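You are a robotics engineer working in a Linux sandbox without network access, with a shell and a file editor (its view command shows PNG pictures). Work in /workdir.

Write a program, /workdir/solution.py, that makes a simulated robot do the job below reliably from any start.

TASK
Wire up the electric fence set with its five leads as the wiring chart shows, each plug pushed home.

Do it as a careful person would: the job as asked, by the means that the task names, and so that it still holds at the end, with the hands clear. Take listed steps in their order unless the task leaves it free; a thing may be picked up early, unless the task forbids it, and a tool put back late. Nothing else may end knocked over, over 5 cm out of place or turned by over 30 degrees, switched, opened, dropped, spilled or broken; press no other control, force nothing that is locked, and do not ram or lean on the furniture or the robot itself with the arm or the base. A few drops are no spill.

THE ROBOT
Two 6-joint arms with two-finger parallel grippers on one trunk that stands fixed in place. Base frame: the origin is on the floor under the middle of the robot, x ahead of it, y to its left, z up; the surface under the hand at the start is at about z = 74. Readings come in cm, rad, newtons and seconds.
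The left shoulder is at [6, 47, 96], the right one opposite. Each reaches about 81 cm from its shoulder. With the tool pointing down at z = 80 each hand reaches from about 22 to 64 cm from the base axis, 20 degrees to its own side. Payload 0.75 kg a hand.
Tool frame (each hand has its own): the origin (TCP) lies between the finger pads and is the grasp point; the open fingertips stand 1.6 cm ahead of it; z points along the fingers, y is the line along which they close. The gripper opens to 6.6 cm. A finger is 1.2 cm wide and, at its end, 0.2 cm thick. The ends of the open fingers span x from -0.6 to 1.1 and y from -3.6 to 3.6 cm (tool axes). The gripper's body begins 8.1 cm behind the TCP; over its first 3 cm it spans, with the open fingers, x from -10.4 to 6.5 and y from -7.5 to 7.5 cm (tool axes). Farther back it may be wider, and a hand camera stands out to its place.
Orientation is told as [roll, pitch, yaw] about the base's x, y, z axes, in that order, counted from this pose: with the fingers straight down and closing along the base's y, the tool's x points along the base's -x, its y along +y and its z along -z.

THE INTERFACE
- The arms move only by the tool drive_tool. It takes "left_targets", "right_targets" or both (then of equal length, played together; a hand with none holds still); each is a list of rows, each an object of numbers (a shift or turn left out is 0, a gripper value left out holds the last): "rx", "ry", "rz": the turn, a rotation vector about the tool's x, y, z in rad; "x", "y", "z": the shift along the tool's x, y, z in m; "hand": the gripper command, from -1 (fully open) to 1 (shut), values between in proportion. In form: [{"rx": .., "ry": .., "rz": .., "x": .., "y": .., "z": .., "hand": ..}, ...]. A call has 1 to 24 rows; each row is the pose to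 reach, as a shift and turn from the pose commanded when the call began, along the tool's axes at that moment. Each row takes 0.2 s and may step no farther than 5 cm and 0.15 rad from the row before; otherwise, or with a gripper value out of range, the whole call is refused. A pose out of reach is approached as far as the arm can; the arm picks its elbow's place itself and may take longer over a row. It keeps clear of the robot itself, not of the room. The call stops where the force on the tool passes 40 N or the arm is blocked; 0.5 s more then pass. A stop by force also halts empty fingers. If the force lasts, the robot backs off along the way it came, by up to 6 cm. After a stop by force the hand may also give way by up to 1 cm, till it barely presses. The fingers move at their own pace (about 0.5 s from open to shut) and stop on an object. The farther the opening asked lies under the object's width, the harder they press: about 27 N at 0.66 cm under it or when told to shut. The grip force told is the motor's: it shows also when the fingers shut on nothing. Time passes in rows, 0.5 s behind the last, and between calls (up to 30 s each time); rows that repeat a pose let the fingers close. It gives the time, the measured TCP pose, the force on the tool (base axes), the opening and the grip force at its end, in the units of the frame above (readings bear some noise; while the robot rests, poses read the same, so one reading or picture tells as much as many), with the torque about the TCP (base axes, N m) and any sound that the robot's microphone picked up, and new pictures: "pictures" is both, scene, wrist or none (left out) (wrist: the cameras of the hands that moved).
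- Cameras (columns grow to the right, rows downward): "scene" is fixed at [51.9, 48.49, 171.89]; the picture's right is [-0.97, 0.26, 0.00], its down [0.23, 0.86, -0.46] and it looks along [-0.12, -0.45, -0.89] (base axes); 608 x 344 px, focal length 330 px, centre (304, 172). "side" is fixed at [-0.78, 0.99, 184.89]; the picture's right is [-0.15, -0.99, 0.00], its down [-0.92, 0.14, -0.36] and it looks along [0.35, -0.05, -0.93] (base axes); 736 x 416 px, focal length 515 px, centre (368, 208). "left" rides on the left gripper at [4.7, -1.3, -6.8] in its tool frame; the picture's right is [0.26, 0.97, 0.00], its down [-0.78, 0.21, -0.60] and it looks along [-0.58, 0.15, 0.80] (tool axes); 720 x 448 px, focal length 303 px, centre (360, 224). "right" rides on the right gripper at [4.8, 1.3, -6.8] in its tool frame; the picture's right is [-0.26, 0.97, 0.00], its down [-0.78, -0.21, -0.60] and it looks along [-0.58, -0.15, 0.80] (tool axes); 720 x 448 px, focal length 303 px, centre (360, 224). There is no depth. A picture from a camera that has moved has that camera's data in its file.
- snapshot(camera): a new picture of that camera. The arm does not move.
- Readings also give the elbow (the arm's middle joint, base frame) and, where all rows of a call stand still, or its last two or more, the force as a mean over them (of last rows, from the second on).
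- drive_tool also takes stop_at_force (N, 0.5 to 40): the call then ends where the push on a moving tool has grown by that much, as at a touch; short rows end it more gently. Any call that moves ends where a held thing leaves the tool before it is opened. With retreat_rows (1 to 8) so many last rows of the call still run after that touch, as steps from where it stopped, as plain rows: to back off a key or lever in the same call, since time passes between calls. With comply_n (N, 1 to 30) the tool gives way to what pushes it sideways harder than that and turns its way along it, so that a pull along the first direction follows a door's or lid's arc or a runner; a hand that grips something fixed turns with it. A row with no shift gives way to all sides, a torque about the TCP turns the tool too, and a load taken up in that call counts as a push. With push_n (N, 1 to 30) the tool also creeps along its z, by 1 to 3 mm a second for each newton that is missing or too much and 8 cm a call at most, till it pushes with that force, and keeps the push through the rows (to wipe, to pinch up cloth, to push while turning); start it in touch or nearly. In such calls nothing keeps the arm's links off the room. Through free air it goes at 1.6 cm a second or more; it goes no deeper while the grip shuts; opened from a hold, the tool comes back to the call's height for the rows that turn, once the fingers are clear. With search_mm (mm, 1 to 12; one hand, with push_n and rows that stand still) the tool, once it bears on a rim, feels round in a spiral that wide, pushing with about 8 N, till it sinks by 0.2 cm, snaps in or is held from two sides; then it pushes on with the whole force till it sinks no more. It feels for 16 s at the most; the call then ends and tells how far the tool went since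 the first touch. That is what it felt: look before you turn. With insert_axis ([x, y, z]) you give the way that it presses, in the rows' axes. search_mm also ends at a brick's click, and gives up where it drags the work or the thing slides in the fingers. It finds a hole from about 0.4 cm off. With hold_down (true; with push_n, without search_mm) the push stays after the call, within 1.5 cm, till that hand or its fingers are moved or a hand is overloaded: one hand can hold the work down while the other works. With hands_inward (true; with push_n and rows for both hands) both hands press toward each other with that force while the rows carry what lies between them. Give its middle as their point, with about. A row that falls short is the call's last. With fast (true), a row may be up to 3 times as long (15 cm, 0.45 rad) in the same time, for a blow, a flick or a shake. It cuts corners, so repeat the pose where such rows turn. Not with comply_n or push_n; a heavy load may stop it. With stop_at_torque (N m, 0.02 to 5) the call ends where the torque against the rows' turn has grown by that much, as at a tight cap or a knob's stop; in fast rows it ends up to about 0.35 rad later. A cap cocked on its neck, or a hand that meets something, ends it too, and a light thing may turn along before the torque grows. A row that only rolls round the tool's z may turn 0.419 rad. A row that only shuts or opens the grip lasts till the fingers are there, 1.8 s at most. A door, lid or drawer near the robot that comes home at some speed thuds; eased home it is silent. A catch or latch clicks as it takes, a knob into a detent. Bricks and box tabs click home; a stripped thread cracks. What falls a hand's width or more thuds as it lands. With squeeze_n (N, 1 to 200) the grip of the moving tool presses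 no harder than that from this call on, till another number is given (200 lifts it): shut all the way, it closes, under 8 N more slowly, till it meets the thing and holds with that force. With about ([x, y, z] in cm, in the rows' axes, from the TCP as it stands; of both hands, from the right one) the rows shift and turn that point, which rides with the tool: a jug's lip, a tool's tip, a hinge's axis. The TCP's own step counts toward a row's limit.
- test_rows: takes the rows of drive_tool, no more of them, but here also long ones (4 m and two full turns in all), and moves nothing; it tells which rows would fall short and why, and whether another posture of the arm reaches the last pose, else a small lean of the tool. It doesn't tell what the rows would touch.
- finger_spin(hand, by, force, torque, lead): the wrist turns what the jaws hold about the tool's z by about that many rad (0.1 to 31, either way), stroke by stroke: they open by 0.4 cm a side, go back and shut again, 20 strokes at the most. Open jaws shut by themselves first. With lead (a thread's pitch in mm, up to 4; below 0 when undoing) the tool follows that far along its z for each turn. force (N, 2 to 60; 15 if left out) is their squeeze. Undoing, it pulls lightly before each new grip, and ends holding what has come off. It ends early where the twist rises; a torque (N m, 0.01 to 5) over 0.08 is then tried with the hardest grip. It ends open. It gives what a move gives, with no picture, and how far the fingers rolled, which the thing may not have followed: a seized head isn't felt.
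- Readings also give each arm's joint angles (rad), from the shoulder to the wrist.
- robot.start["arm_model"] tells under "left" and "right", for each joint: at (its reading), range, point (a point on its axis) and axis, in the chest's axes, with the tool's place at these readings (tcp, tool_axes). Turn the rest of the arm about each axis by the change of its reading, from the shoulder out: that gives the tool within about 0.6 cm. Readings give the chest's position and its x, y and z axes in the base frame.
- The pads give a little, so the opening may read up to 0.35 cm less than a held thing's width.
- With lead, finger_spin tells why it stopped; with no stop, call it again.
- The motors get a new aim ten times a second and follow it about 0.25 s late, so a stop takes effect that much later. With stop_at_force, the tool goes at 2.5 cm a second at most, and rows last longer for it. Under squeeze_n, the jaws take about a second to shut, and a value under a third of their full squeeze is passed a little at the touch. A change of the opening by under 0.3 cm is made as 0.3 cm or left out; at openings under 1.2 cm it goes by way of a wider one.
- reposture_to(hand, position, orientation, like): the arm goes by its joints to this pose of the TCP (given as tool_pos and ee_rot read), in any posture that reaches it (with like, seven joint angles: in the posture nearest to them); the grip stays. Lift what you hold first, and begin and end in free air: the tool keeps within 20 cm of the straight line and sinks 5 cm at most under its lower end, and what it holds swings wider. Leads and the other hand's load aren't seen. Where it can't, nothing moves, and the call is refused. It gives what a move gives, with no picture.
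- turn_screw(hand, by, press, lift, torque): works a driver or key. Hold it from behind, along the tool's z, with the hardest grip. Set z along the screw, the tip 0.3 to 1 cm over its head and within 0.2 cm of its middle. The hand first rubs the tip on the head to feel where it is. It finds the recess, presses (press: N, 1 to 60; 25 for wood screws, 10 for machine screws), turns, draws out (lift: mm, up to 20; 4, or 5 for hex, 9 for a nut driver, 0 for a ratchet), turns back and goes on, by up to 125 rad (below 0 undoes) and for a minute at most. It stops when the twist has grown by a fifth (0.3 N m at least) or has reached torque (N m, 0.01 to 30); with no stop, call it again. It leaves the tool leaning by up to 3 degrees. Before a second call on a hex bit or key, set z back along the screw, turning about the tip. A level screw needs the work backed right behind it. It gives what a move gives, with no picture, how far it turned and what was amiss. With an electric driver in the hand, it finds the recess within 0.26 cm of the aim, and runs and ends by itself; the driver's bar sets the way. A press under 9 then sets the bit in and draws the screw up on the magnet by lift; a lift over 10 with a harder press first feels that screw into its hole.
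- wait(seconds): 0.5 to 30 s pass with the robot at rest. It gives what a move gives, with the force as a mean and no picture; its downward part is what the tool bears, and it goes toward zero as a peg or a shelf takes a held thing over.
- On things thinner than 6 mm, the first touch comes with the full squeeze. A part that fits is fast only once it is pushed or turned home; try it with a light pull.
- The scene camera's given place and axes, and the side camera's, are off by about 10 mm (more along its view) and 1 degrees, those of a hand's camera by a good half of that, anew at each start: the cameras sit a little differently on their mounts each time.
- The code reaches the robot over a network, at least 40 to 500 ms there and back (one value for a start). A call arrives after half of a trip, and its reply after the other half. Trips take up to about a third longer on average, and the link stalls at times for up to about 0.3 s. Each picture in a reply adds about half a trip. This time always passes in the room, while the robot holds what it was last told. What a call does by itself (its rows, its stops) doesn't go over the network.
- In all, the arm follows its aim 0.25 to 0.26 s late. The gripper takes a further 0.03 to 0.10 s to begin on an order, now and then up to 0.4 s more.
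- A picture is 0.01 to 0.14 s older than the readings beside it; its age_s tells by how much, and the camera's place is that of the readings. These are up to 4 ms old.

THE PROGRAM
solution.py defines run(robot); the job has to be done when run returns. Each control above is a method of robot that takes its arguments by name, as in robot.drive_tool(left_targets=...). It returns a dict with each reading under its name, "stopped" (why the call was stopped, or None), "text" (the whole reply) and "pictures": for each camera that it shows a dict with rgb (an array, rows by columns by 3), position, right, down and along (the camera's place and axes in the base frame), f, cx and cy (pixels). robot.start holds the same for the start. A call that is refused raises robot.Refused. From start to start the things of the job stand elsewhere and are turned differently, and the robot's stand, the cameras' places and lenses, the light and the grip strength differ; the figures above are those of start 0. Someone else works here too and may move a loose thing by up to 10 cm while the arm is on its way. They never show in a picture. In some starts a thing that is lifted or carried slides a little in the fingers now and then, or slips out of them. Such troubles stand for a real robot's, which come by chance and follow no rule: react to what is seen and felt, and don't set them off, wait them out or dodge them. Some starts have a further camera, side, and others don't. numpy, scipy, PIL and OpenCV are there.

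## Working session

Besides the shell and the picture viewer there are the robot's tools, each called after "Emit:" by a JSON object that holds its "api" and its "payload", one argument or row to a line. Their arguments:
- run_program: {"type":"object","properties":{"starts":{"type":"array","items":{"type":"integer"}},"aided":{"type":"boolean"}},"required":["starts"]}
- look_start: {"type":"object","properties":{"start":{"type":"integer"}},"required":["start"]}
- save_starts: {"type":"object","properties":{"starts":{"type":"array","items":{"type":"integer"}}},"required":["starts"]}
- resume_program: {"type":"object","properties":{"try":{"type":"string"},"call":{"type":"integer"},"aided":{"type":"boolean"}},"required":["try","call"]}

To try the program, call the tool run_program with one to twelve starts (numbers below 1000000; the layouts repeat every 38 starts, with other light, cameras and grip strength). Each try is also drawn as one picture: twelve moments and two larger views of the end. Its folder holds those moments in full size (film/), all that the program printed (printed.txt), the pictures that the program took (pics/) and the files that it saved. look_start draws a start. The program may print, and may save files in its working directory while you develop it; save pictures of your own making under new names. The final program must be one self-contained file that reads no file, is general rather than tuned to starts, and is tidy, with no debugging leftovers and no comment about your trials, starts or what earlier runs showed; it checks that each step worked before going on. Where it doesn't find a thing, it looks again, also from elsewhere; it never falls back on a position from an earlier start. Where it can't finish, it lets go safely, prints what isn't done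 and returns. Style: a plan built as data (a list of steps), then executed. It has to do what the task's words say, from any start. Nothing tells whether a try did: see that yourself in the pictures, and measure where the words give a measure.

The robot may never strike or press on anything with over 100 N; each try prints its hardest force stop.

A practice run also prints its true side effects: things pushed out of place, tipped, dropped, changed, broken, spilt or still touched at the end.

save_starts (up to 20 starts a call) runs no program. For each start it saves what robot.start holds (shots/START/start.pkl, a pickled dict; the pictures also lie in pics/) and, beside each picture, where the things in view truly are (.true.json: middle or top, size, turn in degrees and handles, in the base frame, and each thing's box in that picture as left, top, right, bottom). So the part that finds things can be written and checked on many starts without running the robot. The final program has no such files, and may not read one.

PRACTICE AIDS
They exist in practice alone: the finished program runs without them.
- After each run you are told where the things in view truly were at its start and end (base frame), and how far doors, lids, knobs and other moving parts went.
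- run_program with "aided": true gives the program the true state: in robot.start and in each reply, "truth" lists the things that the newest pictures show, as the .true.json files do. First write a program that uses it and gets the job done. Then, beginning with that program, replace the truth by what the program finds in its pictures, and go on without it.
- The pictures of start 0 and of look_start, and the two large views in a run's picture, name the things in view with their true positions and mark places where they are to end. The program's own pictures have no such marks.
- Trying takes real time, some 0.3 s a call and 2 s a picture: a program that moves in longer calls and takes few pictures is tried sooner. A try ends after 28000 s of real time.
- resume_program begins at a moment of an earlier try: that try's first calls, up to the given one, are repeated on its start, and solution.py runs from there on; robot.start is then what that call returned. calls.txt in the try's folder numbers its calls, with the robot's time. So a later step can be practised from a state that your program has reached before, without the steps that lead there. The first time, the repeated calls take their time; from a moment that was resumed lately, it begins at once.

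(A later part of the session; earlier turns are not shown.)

```bash
cd /workdir; sed -n 192,215p src/p2.py; cat src/p3.py src/p4.py
```

```text
    """The sockets' places for a board at (x, y of the first socket, turn)."""
    return np.array([board[0], board[1], SOCKET_TOP]) + np.outer(ROW, heading(board[2] - np.pi / 2))


def find_dark_dots(view, height, low, high):
    """Places and merits of what looks like a socket's hole on a level plane, the best first."""
    colours, places, seen = view.plan_view(height, low, high, 0.1)
    grey = cv2.GaussianBlur((colours.min(2) + colours.mean(2)) / 2, (0, 0), 0.8)
    reach = norm(np.moveaxis(np.mgrid[-12:13, -12:13], 0, -1))
    ring = ((reach > 6.5) & (reach < 8.5)).astype(np.uint8)
    darkest, brightest = cv2.erode(grey, ring), cv2.dilate(grey, ring)
    merit = (darkest - grey - 0.5 * (brightest - darkest)) / (brightest + 30) * seen
    peaks = np.argwhere((merit == cv2.dilate(merit, np.ones((15, 15)))) & (merit > 0.06))
    peaks = tuple(peaks[np.argsort(-merit[tuple(peaks.T)])[:16]].T)
    return places[peaks], merit[peaks]


def colour_around(view, centres, radius):
    """The median colour on a level circle round each centre."""
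    circle = radius * heading(np.linspace(0, 2 * np.pi, 16, endpoint=False))
    return np.median(view.sample(view.image, view.project(centres[..., None, :] + circle)), -2)


def identify_sockets(view):
# ------------------------------------------------------------------------------------- one arm

FULL_OPENING = 6.6
TOUCH = 9.5  # the upward force in N that tells a touch from the joints' friction


class Trouble(Exception):
    """A step did not work; the message says what was seen or felt."""


class Arm:
    """An arm with its camera. Poses are true ones: the readings, corrected by what was seen."""

    def __init__(self, robot, side):
        self.robot, self.side = robot, side
        self.snaps = 0  # how many snaps were heard during this arm's moves
        self.calibration = Calibration(np.zeros(6), None, None)
        self.read(robot.start)
        self.aim = self.joints  # the commanded posture
        picture = robot.start["pictures"][side]
        axes = Rotation.from_matrix([picture[way] for way in ("right", "down", "along")]).inv()
        self.calibration.camera = (np.array(picture["position"]) - self.place) @ self.axes
        self.calibration.camera_axes = self.axes.T @ axes.as_matrix()

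    def read(self, reply):
        self.reply = reply
        self.opening = reply[self.side + "_gripper_width"]
        self.force = np.array(reply[self.side + "_wrist_force"], float)
        # The tool's pose is told more finely than the joints are.
        joints = np.delete(np.array(reply[self.side + "_joint angles"], float), 2)
        place, axes, _ = forward(self.side, joints)
        turn = Rotation.from_euler("xyz", reply[self.side + "_ee_rot"]).as_matrix()
        self.readings = joints + self.joint_step(joints, reply[self.side + "_tool_pos"] - place,
                                                 rotation_vector(turn @ FINGERS_DOWN @ axes.T))
        self.joints = self.readings + self.calibration.offsets
        self.place, self.axes, _ = forward(self.side, self.joints)

    def adopt(self, calibration):
        self.aim = self.aim + calibration.offsets - self.calibration.offsets
        self.calibration = calibration
        self.read(self.reply)

    @property
    def holds_plug(self):
        return 1.0 < self.opening < 1.5 and self.reply[self.side + "_finger_force"] > 5

    def locate(self, point):
        """Where a point of the tool is."""
        return self.place + self.axes @ point

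    def posture(self, place, axes):
        return inverse(self.side, np.asarray(place, float), axes)

    def leeway(self, joints):
        """How far the joints are from their nearest limit; negative for an impossible posture."""
        joints = joints - self.calibration.offsets
        return np.nan_to_num(np.minimum(joints - JOINT_LOW, JOINT_HIGH - joints).min(-1), nan=-1.0)

    def joint_step(self, joints, shift, turn, point=np.zeros(3)):
        """The small change of posture that shifts a tool point and turns the tool as asked."""
        weight = np.array([50, 50, 50, 250, 250, 250])
        slope = weight[:, None] * jacobian(self.side, joints, point)
        return np.linalg.solve(slope.T @ slope + 400 * np.eye(6),
                               slope.T @ (weight * np.r_[shift, turn]))

    def send(self, postures, opening=None, picture=False, **options):
        """Commands postures, one a row. Tells whether all of them were carried out."""
        postures = [self.aim, *postures]
        shifts, turns = strides(self.side, postures)
        parts = 1 + np.maximum(shifts / 4.6, turns / 0.14).astype(int)
        postures = np.vstack([np.linspace(start, end, count + 1)[1:]
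                              for start, end, count in zip(postures, postures[1:], parts)])
        for first in range(0, len(postures), 24):
            chunk = postures[first:first + 24]
            origin, frame, _ = forward(self.side, self.aim - self.calibration.offsets)
            places, axes, _ = forward(self.side, chunk - self.calibration.offsets)
            moves = np.hstack([(places - origin) @ frame / 100, rotation_vector(frame.T @ axes)])
            rows = [dict(zip(("x", "y", "z", "rx", "ry", "rz"), move)) for move in moves.tolist()]
            if opening is not None:
                rows = [dict(row, hand=1 - 2 * opening / FULL_OPENING) for row in rows]
            wanted = "wrist" if picture and first + 24 >= len(postures) else "none"
            try:
                self.read(self.robot.drive_tool(**{self.side + "_targets": rows}, pictures=wanted,
                                                **options))
            except self.robot.Refused as refusal:
                raise Trouble(f"the {self.side} arm refused a move: {refusal}") from refusal
            self.snaps += "snap" in self.reply["text"].partition("heard:")[2]
            self.aim = chunk[-1]
            log_call(self, len(rows), options)  #D
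            if self.reply["stopped"] or "out of reach" in self.reply["text"]:
                self.aim = self.joints
                return False
        return True

    def follow(self, path, pace=3.0, settle=0, **options):
        """Goes along a fine path of postures, leading each joint by its play.

        pace is the largest step of a row. What a joint lags beyond its play at the end is the
        arm's sag, and is left out of the next move.
        """
        start, lead, rows = self.joints, self.aim - self.joints, []
        (shifts, turns), steps = strides(self.side, path), abs(np.diff(path, axis=0))
        size = np.max([shifts / pace, turns / 0.11, steps.max(1) / 0.16], 0)
        along = np.r_[0, np.cumsum(size + 1e-9)]
        marks = np.linspace(0, along[-1], int(along[-1]) + 2)
        knots = np.array([np.interp(marks, along, joint) for joint in np.transpose(path)]).T
        for before, knot in zip(knots, knots[1:]):
            lead = np.where(abs(knot - before) > 7e-4, np.sign(knot - before) * JOINT_PLAY, lead)
            rows.append(knot + lead)
        if not self.send(rows + rows[-1:] * settle, **options):
            return False
        moved = self.joints - start
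        lag = np.where(abs(moved) > 0.004, np.sign(moved), self.aim - self.joints)
        lag = np.clip(lag, -JOINT_PLAY, JOINT_PLAY)
        self.aim = self.joints + np.where(steps.sum(0) > 0.03, lead, lag)
        return True

    def line(self, place, axes=None, start=None):
        """Postures along a straight, evenly turning way of the tool."""
        joints = self.joints if start is None else start
        origin, frame, _ = forward(self.side, joints)
        turn = np.zeros(3) if axes is None else rotation_vector(axes @ frame.T)
        count = 2 + int(norm(place - origin) / 0.7 + norm(turn) / 0.04)
        path = [joints]
        for share in np.linspace(0, 1, count + 1)[1:]:
            here, now, _ = forward(self.side, path[-1])
            shift = origin + share * (place - origin) - here
            rest = rotation_vector(rotation(share * turn) @ frame @ now.T)
            path.append(path[-1] + self.joint_step(path[-1], shift, rest))

    def move(self, place, axes=None, within=np.inf, **options):
        """Goes straight to a pose, and makes up for it if it ends farther off than within."""
        for _ in range(3):
            if not self.follow(self.line(place, axes), **options):
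                return False
            if norm(self.place - place) < within:
                break
        return True

    def nudge(self, point, shift, **options):
        """One small step of a tool point, with hardly any turn."""
        step = self.joint_step(self.joints, shift, np.zeros(3), point)
        return self.follow([self.joints, self.joints + step], **options)

    def grip(self, opening, rows=3, **options):
        """Sets the fingers; a stop by force halts them, so the order may have to be repeated."""
        return any(self.send([self.aim] * rows, opening, **options) for _ in range(3))

    def lead_for(self, force, point=np.zeros(3)):
        """How far the command has to lead the joints for a point of the tool to give a force."""
        return force @ jacobian(self.side, self.joints, point)[:3] / 100 / JOINT_STIFFNESS

    def relax(self):
        """Takes the command back till the arm presses on nothing."""
        self.send([self.joints])
        for _ in range(2):
            if self.force[2] > TOUCH:
                self.send([self.joints + self.lead_for((self.force[2] - 4) * Z_AXIS)] * 2)
                self.aim = self.joints

    def push_down(self, point, axes, enough):
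        """Pushes a point of the tool down, harder step by step, till enough() says so.

        The command is trimmed to keep the point on its plumb line and the tool at these axes.
        """
        line, trim = self.locate(point), self.aim - self.joints
        for newtons in (1, 2, 3, *range(4, 31, 2)):
            trim += 0.8 * self.joint_step(self.joints, (line - self.locate(point)) * [1, 1, 0],
                                          rotation_vector(axes @ self.axes.T), point)
            goal = self.joints + trim + self.lead_for(-newtons * Z_AXIS, point)
            if not self.send([goal] * 2) or enough():
                break

    def feel_down(self):
        """Feels round for a hole under what the hand holds."""
        self.send([self.aim] * 3, push_n=9, search_mm=3, insert_axis=(-self.axes[2]).tolist())
        self.aim = self.joints
        self.relax()

    def view(self, faint=5.0):
        """What the hand camera sees now."""
        if self.side not in self.reply.get("pictures", {}):
            self.send([self.aim], picture=True)
        return View(self.reply["pictures"][self.side], self, faint)


# ------------------------------------------------------------------------------------- planning

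PICK_OPENING, LOOK_OPENING = 2.8, 1.3
GRIP_POINT = np.array([FINGER_MIDDLE, 0, 1.15])  # where a plug's axis is to cross the fingers
GRIP_BACK = 1.4  # how far behind the plug's front it is to cross them
CAMERA, SIGHT = np.array([4.7, 0, -6.8]), np.array([-0.28, 0, 0.96])  # a free line of sight
OUTWARD = {"left": 1, "right": -1}
BLOCKED = 1000.0  # the cost of what cannot be done

GRIPPER = np.vstack([
    grid((-3, 3), np.linspace(-7.5, 7.5, 7), (-8.1, -10)),   # rails
    grid((-10.9, -8.6, -6.3), (-2.2, 0, 2.2), (-9.4, -13)),  # motor
    grid((4.7, 6.6), (-3.3, 0, 3.3), (-6, -8)),              # camera
    grid((-2.6, 2.6), (-3.8, 3.8), (-4.4,)),                 # roots of the fingers
    grid((-3, 3), (-3, 3), (-14, -18, -23)),                 # wrist
])
FINGERTIPS = grid((-0.1, 0.75), (-1.7, 1.7), (FINGER_END,))


@dataclass
class Grasp:
    """A way to take a plug: the angle from the fingers to the pin and the roll round the pin.

    Both may be arrays, for many grasps at once.
    """
    angle: float
    roll: float = 0.0
    cost: float = 0.0

    def down(self, plug):
        """The way across the plug along which the fingers go over it."""
        level = unit(np.cross(plug.axis, Z_AXIS) + 1e-9 * X_AXIS)
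        roll = np.asarray(self.roll)[..., None]
        return np.cos(roll) * np.cross(plug.axis, level) - np.sin(roll) * level

    def pose(self, plug):
        """The tool's place and axes: the plug deep in the fingers, but these above its floor."""
        angle, down = np.asarray(self.angle)[..., None], self.down(plug)
        x = np.sin(angle) * plug.axis - np.cos(angle) * down
        z = np.cos(angle) * plug.axis + np.sin(angle) * down
        axes = np.stack([x, np.cross(z, x), z], -1)
        place = plug.at(-GRIP_BACK) - axes @ GRIP_POINT
        lowest = place[..., 2:] + (axes[..., 2, :] @ FINGERTIPS.T).min(-1, keepdims=True)
        lift = np.maximum(0, plug.floor + 0.03 - lowest) / np.maximum(-down[..., 2:], 0.2)
        return place - lift * down, axes

    def hover(self, plug):
        place, axes = self.pose(plug)
        return place - 3.5 * axes[..., 2] + 1.5 * Z_AXIS, axes

    def held(self, plug):
        """The plug in the tool's frame."""
        place, axes = self.pose(plug)
        return Plug((plug.front - place) @ axes, plug.axis @ axes)


LEVELLING = Grasp(np.radians(51))
USUAL_HOLD = Grasp(np.radians(55)).held(Plug(np.zeros(3), X_AXIS))


def grip_back(held):
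    """How far behind its front a held plug crosses the fingers."""
    return (held.front[0] - FINGER_MIDDLE) / held.axis[0]


def good_hold(held, slack=0.0):
    """Whether a plug lies in the fingers so that it can be seen and pushed home."""
    angle, back = np.degrees(np.arctan2(held.axis[0], held.axis[2])), grip_back(held)
    return (held.merit > 0.25 and 42 - 5 * slack < angle < 63 + 5 * slack
            and 0.85 - 0.6 * slack < back < 2 + 0.3 * slack
            and held.at(-back)[2] < 1.45 + 0.2 * slack and held.tip[0] < 4.3 + 0.2 * slack)


def upright_axes(arm, held):
    """The tool's axes, near the present ones, at which the held plug points straight down."""
    return turn_onto(arm.axes @ held.axis, -Z_AXIS) @ arm.axes


class Room:
    """What the arms must keep clear of, and ways around it."""

    def __init__(self, board=NOMINAL_BOARD):
        self.sockets = dict(zip(SOCKET_NAMES, socket_row(board)))
        self.low, self.high = socket_row(board).min(0), socket_row(board).max(0)
        self.taken = set()  # the sockets with a plug in them

    def obstacles(self):
        far, low, high = 500, self.low, self.high
        boxes = [((-far, -far, 0), (far, far, TABLE)),
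                 ((-far, -far, 0), (17.3, far, 85)),           # the robot's stand
                 ((high[0] + 8, -far, 0), (far, far, 102)),    # chart and solar panel
                 (low - [5.2, 5, 9], high + [5.2, 5, -5]),     # the board
                 (low - [3.7, 3.2, 9], high + [3.7, 3.2, 0])]  # the boxes
        boxes += [(self.sockets[name] - 0.8, self.sockets[name] + [0.8, 0.8, 5])
                  for name in self.taken]
        return np.array(boxes, float)

    def distance(self, points, skip_table=False):
        """The least distance of a set of points from the obstacles; negative inside one."""
        boxes = self.obstacles()[int(skip_table):]
        out = np.maximum(boxes[:, 0] - points[..., None, :], points[..., None, :] - boxes[:, 1])
        return (norm(np.maximum(out, 0)) + np.minimum(out.max(-1), 0)).min((-1, -2))

    def clearance(self, arm, joints, extra=None):
        place, axes, elbow = forward(arm.side, joints)
        shape = GRIPPER if extra is None else np.vstack([GRIPPER, extra])
        points = place[..., None, :] + shape @ np.swapaxes(axes, -1, -2)
        wrist = place - HAND * axes[..., 2]
        forearm = np.stack([wrist + share * (elbow - wrist) for share in (0, 0.3, 0.6)], -2)
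        return np.minimum(self.distance(points), self.distance(forearm) - 3.5)

    def posture_cost(self, arm, joints):
        """High near the joints' limits, a stretched arm and obstacles."""
        room, joints = arm.leeway(joints), np.nan_to_num(joints)
        clearance, elbow = self.clearance(arm, joints), joints[..., 2]
        cost = (8 * np.maximum(0, 0.3 - room) + 6 * np.maximum(0, 0.8 - elbow)
                + 2 * np.maximum(0, 2 - clearance))
        return np.where((room > 0.06) & (clearance > 0.6) & (elbow > 0.33), cost, BLOCKED)

    def viewpoint(self, arm, target, distance, plane=None):
        """A posture that shows a place from above, or from well outside a plane through it."""
        tilts = np.radians(grid(range(-50, 51, 10), range(-30, 41, 10), (0,)))
        axes = rotation(tilts) @ facing(-15 * OUTWARD[arm.side], 4)
        sights = axes @ SIGHT
        places = target - distance * sights - axes @ CAMERA
        postures = arm.posture(places, axes)
        rays = target - np.linspace(3, distance, 12)[:, None] * sights[:, None]
        costs = self.posture_cost(arm, postures) + 2 * norm(tilts)
        costs += 5 * (self.distance(rays, skip_table=True) < 0)
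        costs += BLOCKED * ((places[:, 0] < 24) | (places[:, 2] < TABLE + 9))
        if plane is not None:
            costs += 12 * np.maximum(0, 0.6 - abs(sights @ plane))
        return postures[costs.argmin()], costs.min()

    def upright(self, arm, held, tip):
        """Postures that hold a plug upright with its tip at a place, and their costs."""
        yaws = np.arange(-42, 43, 7)
        axes = facing(0, -55)
        axes = about(2, np.radians(yaws)) @ turn_onto(axes @ held.axis, -Z_AXIS) @ axes
        postures = arm.posture(tip - axes @ held.tip, axes)
        return postures, self.posture_cost(arm, postures) + (yaws / 28) ** 2

    def insertions(self, arm, held, socket):
        """Postures for the first look at a socket, and the costs of plugging in from them."""
        postures, costs = self.upright(arm, held, socket + [-5.5, 0, 2.5])
        seated, last_costs = self.upright(arm, held, socket - [0, 0, 1.5])
        return postures, np.maximum(costs, last_costs) + BLOCKED * (wrist_turn(postures, seated) > 2)

    def onward_cost(self, arm, postures, socket):
        """The cost of plugging in what is held in each of these postures."""
        ends, costs = self.insertions(arm, USUAL_HOLD, socket)
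        return (costs + 0.25 * wrist_turn(postures[:, None], ends)).min(1)

    def grasp(self, arm, plug, socket=None):
        """The best grasp of a plug: for plugging it into socket or, with none, for moving it."""
        angles = (55, 60) if socket is not None else (80, 90, 70, 60, 100, 110, 120)
        rolls = [0] + [sign * roll for roll in (5, 10, 15, 22, 30, 45, 60, 80, 100) for sign in (1, -1)]
        angle, roll = np.radians(grid(angles, rolls)).T
        grasps = Grasp(angle, roll)
        place, axes = grasps.pose(plug)
        postures = np.array([arm.posture(place, axes), arm.posture(*grasps.hover(plug))])
        costs = self.posture_cost(arm, postures).max(0) + 2 * abs(angle - angle[0]) + abs(roll)
        costs += BLOCKED * (wrist_turn(*postures) > 1.5)
        shallow = norm(place + axes @ GRIP_POINT - plug.at(-GRIP_BACK))
        costs += 12 * np.maximum(0, shallow - 0.12) + BLOCKED * (shallow > 0.5)
        tips = place[:, None] + FINGERTIPS @ np.swapaxes(axes, 1, 2)
        costs += 5 * np.maximum(0, 0.6 - self.distance(tips, skip_table=True))
        if socket is not None:
            costs += self.onward_cost(arm, postures[0], socket)
        best = costs.argmin()
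        return Grasp(angle[best], roll[best], costs[best])

    def way(self, arm, goal, held=None, tether=None):
        """A clear path to a posture: straight there if that is free, otherwise higher up.

        tether is the place at which the held plug's cord is fast, and the cord's length.
        """
        extra = FINGERTIPS if held is None else np.vstack([FINGERTIPS, held.tip, held.rear])
        ends = np.array([arm.joints, goal])
        needed = min(2.0, self.clearance(arm, ends, extra).min() - 0.25)
        places, best = forward(arm.side, ends)[0], (-np.inf, None)
        for height in (0, 82, 86, 90, 95, 102):
            first, last = (arm.line(np.r_[place[:2], max(place[2], height)], start=joints)
                           for place, joints in zip(places, ends))
            path = np.vstack([first, swing(arm.side, first[-1], last[-1]), last[::-1]])
            room = arm.leeway(path).min() - min(0.03, arm.leeway(ends).min() - 0.01)
            slack = min(self.clearance(arm, path, extra).min() - needed, 20 * room)
            if tether is not None:
                place, axes, _ = forward(arm.side, path)
                span = norm(place + axes @ held.rear - tether[0])
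                slack = min(slack, max(tether[1], span[0], span[-1]) + 0.3 - span.max())
            if slack >= 0:
                return path
            best = max(best, (slack, path), key=lambda entry: entry[0])
        if best[0] + needed < min(0.3, needed):
            raise Trouble("no clear way for the arm")
        return best[1]
```

```bash
cd /workdir; sed -n 1,290p src/p5.py
```

```text
# -------------------------------------------------------------------------------------- the job


@dataclass(frozen=True)
class Lead:
    colour: str
    sockets: tuple
    cord: float  # how far the cord reaches between the boots without pulling


WIRING_CHART = [
    Lead("yellow", ("PAINEL SOL", "REGULADOR SOL"), 26.0),
    Lead("blue", ("BATERIA 12 V", "REGULADOR BAT"), 26.0),
    Lead("black", ("REGULADOR CARGA", "ELETRIFICADOR 12 V"), 19.0),
    Lead("red", ("ELETRIFICADOR CERCA", "TESTE CERCA"), 26.0),
    Lead("green", ("ELETRIFICADOR TERRA", "TESTE TERRA"), 26.0),
]
CERTAIN = 0.45  # the merit from which a sighting counts as a plug
DETOUR = 3.0    # the cost of turning a plug in the fingers before it is taken to its socket
ENTERED = 0.9   # how deep a pin slides into its hole at the least before it has to be pushed
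# The looks at a socket, the second closer: how far off it may be, and the standpoints of the
# pin's tip to try (before it, beside it, above it).
LOOKS_AT_SOCKET = [((0.4, 0.4, 0.25), ((3.5, 2.6, 1.8), (2, 2.2, 2.2), (4, -2, 2))),
                   ((0.15, 0.15, 0.15), ((1.6, 1.5, 0.9), (1.2, 2.0, 1.3), (2, -1.4, 0.9)))]
FIRM_PUSH, HARDEST_PUSH = 23, 32  # N, as the arm reads them


class Job:
    def __init__(self, robot):
        self.arms = {side: Arm(robot, side) for side in OUTWARD}
        self.room = Room()
        self.loose = {lead: [] for lead in WIRING_CHART}  # where the loose plugs were last seen
        self.tried = collections.Counter()  # how often an arm has set out for a socket

    def open_sockets(self, lead):
        return [name for name in lead.sockets if name not in self.room.taken]

    def anchor(self, lead):
        """Where the cord leaves the lead's seated plug, if there is one."""
        return next((Plug(self.room.sockets[name], -Z_AXIS).rear for name in lead.sockets
                     if name in self.room.taken), None)

    # moving

    @staticmethod
    def check(arm, done):
        if not done:
            raise Trouble(f"the {arm.side} arm stopped: {arm.reply['stopped'] or 'out of reach'}")

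    def travel(self, arm, goal, **options):
        if arm.leeway(goal) < 0:
            raise Trouble(f"the {arm.side} arm does not reach there")
        self.check(arm, arm.follow(self.room.way(arm, goal), 3.5, **options))

    def carry(self, arm, lead, held, goal):
        anchor = self.anchor(lead)
        tether = None if anchor is None else (anchor, lead.cord)
        self.check(arm, arm.follow(self.room.way(arm, goal, held, tether), 2.0))

    def park(self, side):
        arm = self.arms[side]
        goal = arm.posture([34, 50 * OUTWARD[side], 104], FINGERS_DOWN)
        if abs(goal - arm.joints).max() > 0.15:
            self.travel(arm, goal)

    def take_arm(self, side):
        """One arm works at a time, the other waits at its own end of the table."""
        self.park("left" if side == "right" else "right")
        return self.arms[side]

    def look_at(self, arm, target, distance=38, plane=None, opening=LOOK_OPENING):
        goal, cost = self.room.viewpoint(arm, target, distance, plane)
        if cost >= BLOCKED:
            raise Trouble(f"the {arm.side} arm has no place to look from")
        self.travel(arm, goal, opening=opening, settle=1, picture=True)
        return arm.view()

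    def sink(self, arm, place, axes, way):
        """Goes the last bit to a pose in small steps along a way, or till the fingers touch."""
        self.check(arm, arm.move(place - 0.6 * way, axes, pace=0.6))
        for _ in range(12):
            miss = place - arm.place
            left = miss @ way
            if left < 0.05 or arm.force[2] > TOUCH:
                break
            step = min(left, 0.2) * way + 0.5 * (miss - left * way)
            self.check(arm, arm.nudge(np.zeros(3), step))
        log("   sunk, miss", (arm.place - place) @ axes, "up %.2f" % ((place - arm.place) @ way), "Fz", arm.force[2])  #D
        arm.relax()

    # finding things

    def calibrate(self, arm, y):
        """Finds where the hand's camera sits on its mount."""
        for x in (30, 34, 27):
            wide = self.look_at(arm, np.array([x, y, TABLE]), opening=FULL_OPENING)
            arm.grip(LOOK_OPENING, 4, picture=True)
            shift, support = find_camera_mount([wide, arm.view()])
            log("mount", arm.side, shift, "%.2f" % support)  #D
            if support > 0.45:
                arm.adopt(replace(arm.calibration, camera=arm.calibration.camera + shift))
                return
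        raise Trouble(f"the {arm.side} camera does not show the fingertips")

    def survey(self):
        """Finds the board, the errors of each arm's readings, and the loose plugs."""
        sightings, views = [], []

        def look(target, distance, plane=None):
            views.append(self.look_at(arm, target, distance, plane))
            seen = identify_sockets(views[-1])
            return [(views[-1], seen)] if len(seen) >= 4 else []

        for side, y, near in (("right", -30, (6, 7)), ("left", 16, (3, 2))):
            arm = self.take_arm(side) if side == "left" else self.arms[side]
            self.calibrate(arm, y)
            views.append(arm.view())
            own = []
            for x, aside in ((40, 0), (49, 0), (58, 0), (53, 10), (45, -10), (56, -8)):
                if len(own) < 2:
                    own += look(np.array([x, y + aside, TABLE]), 38)
            if not own:
                raise Trouble(f"the {side} camera finds no sockets")
            self.room = Room(fit_board(sightings + own)[0])
            sightings += own + look(self.room.sockets[SOCKET_NAMES[near[0]]], 17)
            sightings += look(self.room.sockets[SOCKET_NAMES[near[1]]], 24, X_AXIS)
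        board, calibrations = fit_board(sightings)
        log("board", board, [(v.arm.side[0], list(s)) for v, s in sightings])  #D
        self.room = Room(board)
        for arm, calibration in calibrations.items():
            arm.adopt(calibration)
        for view in views:
            view.locate(view.arm.calibration)
        for lead in WIRING_CHART:
            self.loose[lead] = distinct(
                [plug for view in views for plug in self.plugs_in(view, lead, (0,))])[:2]
            log("loose", lead.colour, [(p.middle, round(p.merit, 2)) for p in self.loose[lead]])  #D

    def plugs_in(self, view, lead, dips):
        """The lead's loose plugs on the table before the board."""
        low, high = self.room.low[:2] - [33, 30], self.room.high[:2] + [-2.5, 30]
        anchor = self.anchor(lead)
        return [plug for plug in find_plugs(view, lead.colour, low, high, TABLE, dips)
                if plug.merit > CERTAIN
                and (anchor is None or 5 < norm(plug.middle - anchor) < lead.cord + 7)]

    def find_loose(self, lead):
        """Looks for the lead's loose plugs: where they should be first, then all around."""
        wanted = len(self.open_sockets(lead))
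        x, y, _ = np.mean([self.room.sockets[name] for name in lead.sockets], 0)
        known = [plug.middle for plug in self.loose[lead]]
        spots = [np.mean(known, 0)] + known if wanted == len(known) == 2 else []
        spots += [np.array([x - back, y + aside, TABLE])
                  for aside in (0, 14, -14) for back in (13, 24, 6)]
        arm, found = self.take_arm("left" if y > 0 else "right"), []
        for spot in spots:
            if self.room.viewpoint(arm, spot, 38)[1] < BLOCKED:
                view = self.look_at(arm, spot)
                found = distinct(found + self.plugs_in(view, lead, DIPS if wanted == 1 else (0,)))
            if len(found) >= wanted:
                break
        log("found", lead.colour, [(p.middle, p.axis, round(p.merit, 2)) for p in found], "expected", known); log_truth(arm, lead.colour)  #D
        if not found:
            raise Trouble(f"no loose {lead.colour} plug is in sight")
        self.loose[lead] = found[:wanted]
        return found[:wanted]

    def size_up(self, arm, lead, plug):
        """The plug's slant. It takes a second view, from the side."""
        for _ in range(3):
            view = self.look_at(arm, plug.middle, 22, plug.plane)
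            near = [seen for seen in self.plugs_in(view, lead, DIPS)
                    if norm(seen.middle - plug.middle) < 12]
            if not near:
                raise Trouble(f"the {lead.colour} plug does not show from close by")
            seen, before = near[0], plug
            planes = np.array([before.plane, seen.plane])
            axis = unit(np.linalg.solve(planes.T @ planes + 0.01 * np.eye(3), seen.axis))
            log("   size up", seen.middle, seen.axis, "->", axis, "planes %.2f" % abs(planes[0] @ planes[1]))  #D
            plug = seen
            if abs((seen.middle - before.middle) @ before.plane) < 2 and axis[2] < 0.25:
                rise = max(0, -4 * axis[2] - 0.4) - max(0, -4 * seen.axis[2] - 0.4)
                sight = seen.middle - view.place
                start = Plug(seen.middle + sight * rise / sight[2] + axis * BODY_LENGTH / 2, axis)
                seen = fit_plug(view, start, seen.plane, (0.4, 0.3, 0.6, 0.01, 0.005), 1).settled()
                log("   sized", seen.middle, seen.axis, "%.2f" % seen.merit); log_truth(arm, lead.colour)  #D
                return seen
        raise Trouble(f"two views of the {lead.colour} plug disagree")

    @staticmethod
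    def refind(arm, lead, plug, within):
        """The plug as the camera shows it from just above."""
        view, middle = arm.view(), plug.middle[:2]
        plugs = find_plugs(view, lead.colour, middle - within, middle + within, plug.floor,
                           (max(plug.dip, 0),))
        starts = [seen.raised(plug.middle[2] - seen.middle[2]).dipped(plug.dip) for seen in plugs
                  if seen.merit > 0.3 and seen.axis @ plug.axis > 0][:1] + [plug]
        seen = by_merit(fit_plug(view, start, arm.axes[:, 1], (0.4, 0.3, 0.3, 0.1, 0.02), 1)
                        for start in starts)[0].settled()
        log("   refind", seen.middle, seen.axis, "moved", seen.middle - plug.middle, "%.2f" % seen.merit, len(starts))  #D
        if seen.merit < (0.3 if len(starts) > 1 else 0.42):
            raise Trouble(f"the {lead.colour} plug is no longer where it lay")
        return seen

    @staticmethod
    def see_held(arm, held, above=0.0):
        """The held plug in the tool's frame, as the camera shows what is above a height."""
        view, place, axes = arm.view(), arm.place, arm.axes
        guess = Plug(place + axes @ held.front, axes @ held.axis)
        across = np.cross(axes[:, 1], guess.axis)
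        seen = fit_plug(view, guess, across, (0.3, 0.3, 0.05, 0.15, 0.02), 2, above)
        if held.merit:
            unmoved = fit_plug(view, guess, across, (0.05, 0.05, 0.03, 0.02, 0.02), 0, above)
            log("     wide %.2f unmoved %.2f" % (seen.merit, unmoved.merit), (seen.tip - unmoved.tip) @ axes)  #D
            seen = unmoved if unmoved.merit > 0.9 * seen.merit else seen
        held = Plug((seen.front - place) @ axes, seen.axis @ axes, seen.merit)
        log("   held", held.front, "back %.2f depth %.2f angle %.1f skew %.1f" % (b := grip_back(held), held.at(-b)[2], np.degrees(np.arctan2(held.axis[0], held.axis[2])), np.degrees(held.axis[1])), "tip", held.tip, "%.2f" % held.merit)  #D
        return held

    # choosing

    def choose_grasp(self, arm, plug, socket):
        """The best grasp, be it one for plugging in or one after which the plug is levelled."""
        direct, detour = self.room.grasp(arm, plug, socket), self.room.grasp(arm, plug)
        detour.cost += DETOUR + self.room.insertions(arm, USUAL_HOLD, socket)[1].min()
        return min(direct, detour, key=lambda grasp: grasp.cost)

    def choose_plug(self, lead, plugs):
        """Which arm takes which of the loose plugs to which socket."""
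        options = []
        for side, plug, name in itertools.product(self.arms, plugs, self.open_sockets(lead)):
            socket = self.room.sockets[name]
            cost = self.choose_grasp(self.arms[side], plug, socket).cost + 2 * self.tried[side, name]
            on_the_left = plug.middle[1] >= max(other.middle[1] for other in plugs)
            if len(plugs) == 2 and on_the_left != (name == lead.sockets[0]):
                cost += 5  # the cord would cross itself
            options.append((cost + 0.05 * norm(plug.middle - socket), side, plug, name))
        cost, side, plug, name = min(options, key=lambda option: option[0])
        if cost >= BLOCKED:
            raise Trouble(f"no arm gets at a {lead.colour} plug")
        self.tried[side, name] += 1
        return side, plug, name

    def choose_spot(self, arm, lead, socket, avoid=()):
        """A free place on the table for levelling the held plug on its way to the socket."""
        anchor = self.anchor(lead)
        cords = [np.linspace(plugs[0].tip, plugs[-1].tip, 20) for other, plugs in self.loose.items()
                 if plugs and other != lead]
        others = np.vstack([np.zeros(3), *cords, *avoid])
        shifts = grid(np.arange(socket[0] - 25, socket[0] - 7.5, 1.5),
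                      arm.place[1] + np.arange(-15, 16, 3), (0,))
        options = []
        for turn in np.radians(range(0, 360, 20)):
            plug = Plug((TABLE + BODY_RADIUS) * Z_AXIS, heading(turn))
            postures = np.array([arm.posture(place + shifts, axes)
                                 for place, axes in (LEVELLING.pose(plug), LEVELLING.hover(plug))])
            costs = self.room.posture_cost(arm, postures).max(0) + BLOCKED * (wrist_turn(*postures) > 1.5)
            costs += 0.3 * wrist_turn(postures[1], arm.joints) + self.room.onward_cost(arm, postures[0], socket)
            costs += 0.08 * norm((shifts - arm.place)[:, :2])
            points = shifts[:, None] + np.linspace(plug.at(-6), plug.tip, 5)
            costs += 1.5 * np.maximum(0, 2.5 - norm(points[:, :, None] - others).min((1, 2)))
            costs += 5 * np.maximum(0, 1.5 - self.room.distance(points + 0.1 * Z_AXIS, skip_table=True))
            if anchor is not None:
                reach = shifts + plug.rear - anchor
                costs += 1 - unit(reach) @ plug.axis + 3 * np.maximum(0, norm(reach) - lead.cord + 3)
            options.append((costs.min(), Plug(plug.front + shifts[costs.argmin()], plug.axis)))
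        cost, spot = min(options, key=lambda option: option[0])
        if cost >= BLOCKED:
            raise Trouble(f"no room to set the {lead.colour} plug down")
        log("spot", spot.front, spot.axis, "cost %.1f" % cost)  #D
        return spot

    # handling a plug

    def approach(self, arm, lead, plug, socket):
        """Hovers over a plug till it has been seen from where its best grasp begins."""
        for _ in range(4):
            grasp = self.choose_grasp(arm, plug, socket)
            log("grasp", np.degrees([grasp.angle, grasp.roll]), "cost %.1f" % grasp.cost)  #D
            if grasp.cost >= BLOCKED:
                raise Trouble(f"the {lead.colour} plug lies out of the gripper's way")
            goal = arm.posture(*grasp.hover(plug))
            self.travel(arm, goal, opening=PICK_OPENING, settle=1, picture=True)
            before, plug = plug, self.refind(arm, lead, plug, 6)
            if norm(plug.middle - before.middle) < 2 and plug.axis @ before.axis > 0.98:
                break
        return plug, grasp

    def lift(self, arm, held):
        self.check(arm, arm.move(arm.place + 3.5 * Z_AXIS, within=1.0, pace=1.0))
```

```bash
cd /workdir; sed -n 291,540p src/p5.py; cat dev/strategy.py; cat src/x_push.py; cat dev/push_results.txt | tail -40
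```

```text
        return self.see_held(arm, held)

    def pick(self, arm, lead, plug, grasp):
        """Lines the fingers up with a plug and takes it. Gives it in the tool's frame."""
        for _ in range(3):
            place, axes = grasp.pose(plug)
            self.check(arm, arm.move(place - 1.8 * grasp.down(plug), axes, pace=1.5, settle=1,
                                     picture=True))
            plug = self.refind(arm, lead, plug, 2)
            place, axes = grasp.pose(plug)
            off = norm(np.cross(place - arm.place, grasp.down(plug)))
            if off < 0.6 and axes[:, 1] @ arm.axes[:, 1] > 0.99:
                break
        self.sink(arm, place, axes, grasp.down(plug))
        arm.grip(0, 4)
        if not arm.holds_plug:
            arm.grip(PICK_OPENING)
            raise Trouble(f"the fingers did not close on the {lead.colour} plug alone")
        return self.lift(arm, grasp.held(plug))

    def set_down(self, arm, lead, held, spot):
        """Draws the held plug onto the table till it lies flat; it turns in the eased fingers."""
        place, axes = LEVELLING.pose(spot)
        self.carry(arm, lead, held, arm.posture(place + 3 * Z_AXIS - 2.5 * spot.axis, axes))
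        arm.grip(0, 2, squeeze_n=7)
        self.check(arm, arm.move(place + 1.0 * Z_AXIS, axes, pace=0.7))
        self.sink(arm, place - 0.4 * Z_AXIS, axes, -Z_AXIS)

    def level(self, arm, lead, held, socket):
        """Brings the held plug to a good hold for plugging in."""
        used = []
        while not good_hold(held, slack=len(used) / 2):
            if len(used) == 2:
                raise Trouble(f"the {lead.colour} plug does not sit well in the fingers")
            spot = self.choose_spot(arm, lead, socket, used)
            used.append(spot.front)
            self.set_down(arm, lead, held, spot)
            arm.grip(0, 3, squeeze_n=200)
            held = self.lift(arm, LEVELLING.held(spot))
        return held

    def stand_upright(self, arm, lead, held, socket):
        """Stands the held plug upright and brings it in front of the socket."""
        goals, costs = self.room.insertions(arm, held, socket)
        costs = costs + 0.25 * wrist_turn(goals, arm.joints)
        if costs.min() >= BLOCKED:
            raise Trouble("the plug cannot be held upright over its socket")
        self.carry(arm, lead, held, goals[costs.argmin()])

    def bring_tip(self, arm, held, place, **options):
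        axes = upright_axes(arm, held)
        self.check(arm, arm.move(place - axes @ held.tip, axes, pace=1.0, **options))

    def see_both(self, arm, held, hole, spread):
        """The held plug and the socket's hole in one picture; None for a hole that is unclear."""
        held = self.see_held(arm, held)
        if not good_hold(held, slack=1.5):
            raise Trouble("the plug has shifted in the fingers")
        found, merit = find_ring(arm.view(faint=3.0), hole, spread)
        log("   ring", found, "moved", found - hole, "%.2f" % merit)  #D
        return held, found if merit > 0.42 and norm((found - hole) / spread) < 4.5 else None

    def find_hole(self, arm, held, socket):
        """Comes up to the socket in two looks. Gives the held plug and the hole."""
        ahead = unit(arm.axes[:, 2] * [1, 1, 0])
        aside = np.cross(ahead, Z_AXIS) * OUTWARD[arm.side]
        hole = socket
        for spread, standpoints in LOOKS_AT_SOCKET:
            for back, beside, up in standpoints:
                self.bring_tip(arm, held, hole - back * ahead + beside * aside + up * Z_AXIS,
                               settle=1, picture=True)
                held, seen = self.see_both(arm, held, hole, spread)
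                if seen is not None:
                    hole = seen
                    break
            else:
                raise Trouble("the socket does not show")
        return held, hole

    def lower(self, arm, held, hole):
        """Lowers the pin's tip on the hole, keeping it lined up, till it is in or held back."""
        held_back = 0.0
        for _ in range(20):
            miss = hole - arm.locate(held.tip)
            depth, off = miss[2], norm(miss[:2])
            log("   miss", miss * 10, "held back %.2f" % held_back)  #D
            if depth > 0.25 or held_back > 0.4:
                break
            drop = 0.15 if off < 0.12 or not -0.35 < depth < 0.05 else 0.0
            height = arm.place[2]
            self.check(arm, arm.nudge(held.tip, 0.7 * miss * [1, 1, 0] - drop * Z_AXIS))
            if depth > -0.1:
                held_back = max(0, held_back + 0.8 * drop - (height - arm.place[2]))

    def enter(self, arm, held, hole):
        """Lines the pin up with the hole and slides it in. Gives the held plug and the hole."""
        def depth():
            return (hole - arm.locate(held.tip))[2]

        for _ in range(7):
            self.bring_tip(arm, held, hole + 0.6 * Z_AXIS, settle=1, picture=True)
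            held, seen = self.see_both(arm, held, hole, (0.1, 0.1, 0.1))
            hole = hole if seen is None else seen
            off = norm((hole - arm.locate(held.tip))[:2])
            if off > 0.5 or arm.axes[2] @ held.axis > -np.cos(0.08):
                continue
            self.lower(arm, held, hole - 0.05 * unit(arm.axes[:, 2] * [1, 1, 0]))
            log("   entry depth %.2f" % depth())  #D
            if depth() > 0.2:
                arm.push_down(held.middle, upright_axes(arm, held),
                              lambda: arm.force[2] > TOUCH or depth() > ENTERED + 0.4)
                log("   light push depth %.2f" % depth())  #D
                arm.relax()
            if depth() < ENTERED:
                arm.feel_down()
                log("   felt depth %.2f" % depth())  #D
            if depth() > ENTERED:
                held = self.see_held(arm, held, hole[2] + 0.2)
                if depth() > ENTERED - 0.2 and good_hold(held, slack=1.5):
                    return held, hole
            arm.view()  #D
            self.check(arm, arm.move(arm.place + (depth() + 1) * Z_AXIS, within=0.6, pace=0.6))
            held = replace(held, merit=0)
        raise Trouble("the pin does not find the hole")

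    def regrip(self, arm, held, hole):
        """Takes hold of a plug that stands in its socket anew, higher up and in line with it."""
        held = self.see_held(arm, replace(held, merit=0), hole[2] + 0.2)
        height = max(0, (arm.locate(held.front) - hole)[2])
        if height > PIN_LENGTH - ENTERED + 0.3:
            raise Trouble("the pin has left the hole")
        self.check(arm, arm.grip(2.3))
        axes = upright_axes(arm, USUAL_HOLD)
        place = hole + (height + 0.3) * Z_AXIS - axes @ USUAL_HOLD.front
        self.check(arm, arm.move(place, axes, within=0.2, pace=0.5))
        arm.grip(0, 4, picture=True)
        log("   regrip at height %.2f" % height)  #D
        if not arm.holds_plug:
            raise Trouble("the plug has fallen out of its socket")
        return Plug(USUAL_HOLD.at(0.3), USUAL_HOLD.axis)

    def press(self, arm, held, hole, snaps):
        """Pushes the entered plug home: till the count of snaps has grown and it bears firmly."""
        def fingers_clear():
            return min(arm.locate(tip)[2] for tip in FINGERTIPS * [1, 0, 1]) > hole[2] + 0.12

        def enough():
            limit = FIRM_PUSH if arm.snaps > snaps else HARDEST_PUSH
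            return arm.force[2] > limit or not fingers_clear()

        for attempt in range(4):
            if attempt:
                held = self.regrip(arm, held, hole)
            arm.push_down(held.middle, upright_axes(arm, held), enough)
            home = arm.snaps > snaps and fingers_clear()
            log("   push", "front over hole", (arm.locate(held.front) - hole) * 10, "snap", arm.snaps > snaps, "fingers %.2f" % (min(arm.locate(tip)[2] for tip in FINGERTIPS * [1, 0, 1]) - hole[2]), "Fz", arm.force[2])  #D
            arm.relax()
            if home:
                break
        return arm.snaps > snaps

    def let_go(self, arm):
        self.check(arm, arm.grip(2.6))
        self.check(arm, arm.move(arm.place - 1.5 * arm.axes[:, 2] + 0.6 * Z_AXIS, within=0.7,
                                 pace=0.7))
        self.check(arm, arm.move(arm.place - 5 * arm.axes[:, 2], pace=1.5))

    def put_down(self, arm, lead, socket):
        """Lays the held plug on the table: flat if there is a way to, otherwise as it is held."""
        arm.move(arm.place + 3.5 * Z_AXIS, within=1.0, pace=1.0)
        try:
            self.set_down(arm, lead, USUAL_HOLD, self.choose_spot(arm, lead, socket))
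        except Trouble:
            log("   no flat set down:", sys.exc_info()[1])  #D
            arm.move(np.r_[min(arm.place[0], socket[0] - 12), arm.place[1:]], pace=1.5)
            arm.move(np.r_[arm.place[:2], TABLE + 2], pace=1.0, stop_at_force=8)

    def recover(self, arm, lead, socket):
        """Puts down what the hand holds, and draws back."""
        arm.relax()
        if arm.holds_plug:
            self.put_down(arm, lead, socket)
        arm.grip(PICK_OPENING, squeeze_n=200)
        if arm.place[2] < 90:
            arm.move(arm.place + 2 * Z_AXIS - 3 * arm.axes[:, 2], within=1.5, pace=1.5)

    # the steps

    def plug_in(self, lead):
        """One try at getting one more plug of the lead home."""
        side, plug, name = self.choose_plug(lead, self.find_loose(lead))
        arm, socket = self.take_arm(side), self.room.sockets[name]
        log("plug in", lead.colour, name, side, plug.middle)  #D
        try:
            plug, grasp = self.approach(arm, lead, self.size_up(arm, lead, plug), socket)
            held = self.level(arm, lead, self.pick(arm, lead, plug, grasp), socket)
            self.stand_upright(arm, lead, held, socket)
            held, hole = self.find_hole(arm, held, socket)
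            snaps = arm.snaps
            home = self.press(arm, *self.enter(arm, held, hole), snaps)
            self.room.taken.add(name)
            self.loose[lead] = []
            print(f"The {lead.colour} plug in {name}", "is home." if home else "is NOT home.")
            self.let_go(arm)
        except Trouble:
            self.recover(arm, lead, socket)
            if name not in self.room.taken:
                raise

    def plan(self):
        """The steps that are left after the survey: the leads nearest to the board come first."""
        def nearness(lead):
            return np.mean([plug.front[0] for plug in self.loose[lead]] or [0])

        return [Step(f"plug in one end of the {lead.colour} lead", self.plug_in, (lead,))
                for lead in sorted(WIRING_CHART, key=nearness, reverse=True)
                for _ in lead.sockets]


@dataclass
class Step:
    title: str
    action: callable
    arguments: tuple = ()

    def attempt(self, tries=3):
        for _ in range(tries):
            try:
                self.action(*self.arguments)
                return True
            except Trouble as trouble:
                print(f"TROUBLE in the step '{self.title}': {trouble}.")
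        return False


def execute(plan, rounds=2):
    """Carries out the steps; one that keeps failing waits till the others are done."""
    for _ in range(rounds):
        plan = [step for step in plan if not step.attempt()]
    for step in plan:
        print("NOT DONE:", step.title)
    return not plan


def run(robot):
    job = Job(robot)
    if execute([Step("find the board and the leads", job.survey)]):
        execute(job.plan())
    execute([Step(f"draw the {side} hand clear", job.park, (side,)) for side in OUTWARD])
def push(arm,held,hole,wig,enough,rows=8):
    grip=held.at(-grip_back(held)); axes=upright_axes(arm,held); F=0; trim=np.zeros(6); top=0
    for k in range(40):
        here=arm.locate(grip)
        fix=arm.joint_step(arm.joints,(hole-here)*[1,1,0],rotation_vector(axes@arm.axes.T),grip)
        down=arm.joint_step(arm.joints,-Z_AXIS,np.zeros(3),grip)
        trim+=0.3*fix
        goal=arm.joints+fix+trim+0.25*down+JOINT_PLAY*np.clip(down/0.01,-1,1)+arm.lead_for(-F*Z_AXIS,grip)
        R=[goal]*2
        if wig and F>=2:
            way=heading(np.array(k*np.pi/3+np.arctan2(*(arm.place-SHOULDER[arm.side])[1::-1])))
            R=[goal+arm.lead_for(wig*s*way,grip) for s in (1,1,0,-1,-1,0,0)]
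        s0=arm.snaps
        ok=arm.send(R); sunk=here[2]-arm.locate(grip)[2]
        if not s0: top=max(top,arm.force[2])
        log("   F",F,"front",(arm.locate(held.front)-hole)*10,"grip",(arm.locate(grip)-hole)[:2]*10,"rot",np.degrees(rotation_vector(axes@arm.axes.T)))
        if not ok or enough(): break
        if sunk<0.08: F+=2; trim+=0.3*arm.lead_for(arm.force*[1,1,0],grip)*(F>4)
        if F>30: break
    return "k%d F%d top%.0f front%.1f snap%d"%(k,F,top,(arm.locate(held.front)-hole)[2],arm.snaps)
WIG=5
job.lower(arm,held,hole)
depth=lambda:(hole-arm.locate(held.tip))[2]
d0=depth()
r=push(arm,held,hole,WIG,lambda:arm.force[2]>(23 if arm.snaps else 32) or depth()>3.5)
say(name,"wig",WIG,"entry %.2f"%d0,r,truth())


def run(robot):
    st=robot.start
    p=min(pickle.load(open('/workdir/dev/points.pkl','rb')),key=lambda p:norm(np.array(st[p['side']+'_tool_pos'])-p['pos'])+0.1*abs(st['t']-p['t']))
    d=load(f"/workdir/runs/{p['run']}/d/{p['n']:04d}.pkl"); side=p['side']
    st["pictures"]=dict.fromkeys(OUTWARD,d["pictures"][side]); job=Job(robot); st["pictures"]=dict(); arm=job.arms[side]; arm.adopt(Calibration(*d["cal"]))
    arm.aim=arm.joints+np.clip(p['aim']-arm.joints,-JOINT_PLAY,JOINT_PLAY)
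    held=Plug(p['held'][0],unit(p['held'][1]),0.7); hole=p['hole']
    def truth():
        arm.view(); T=[t for t in arm.reply.get('truth',[]) if t['name']==p['col']+' jack plug']
        t=min(T,key=lambda t:norm(t['centre']-arm.place)); return "z%.1f/%d"%(t['centre'][2]-80.5,t['tilt'])
    def say(*a): log(*a); builtins.print(*a,file=open('/workdir/dev/push_results.txt','a'))
    env=dict(globals(),job=job,arm=arm,held=held,hole=hole,truth=truth,say=say,name=p['run'][4:]+side[0])
    exec(open('/workdir/dev/strategy.py').read(),env)
start12l wig 0 entry 0.36 k18 F18 top16 front-0.1 snap1 z0.0/1
start20l wig 0 entry 0.30 k25 F20 top21 front-0.1 snap1 z0.0/2
start9r wig 0 entry 0.25 k14 F18 top26 front-0.1 snap1 z0.0/1
start20l wig 5 entry 0.31 k21 F20 top16 front-0.1 snap1 z0.0/1
start9r wig 5 entry 0.12 k10 F8 top26 front-0.1 snap1 z0.0/0
start6l wig 5 entry 0.52 k15 F14 top14 front-0.1 snap1 z0.0/0
```

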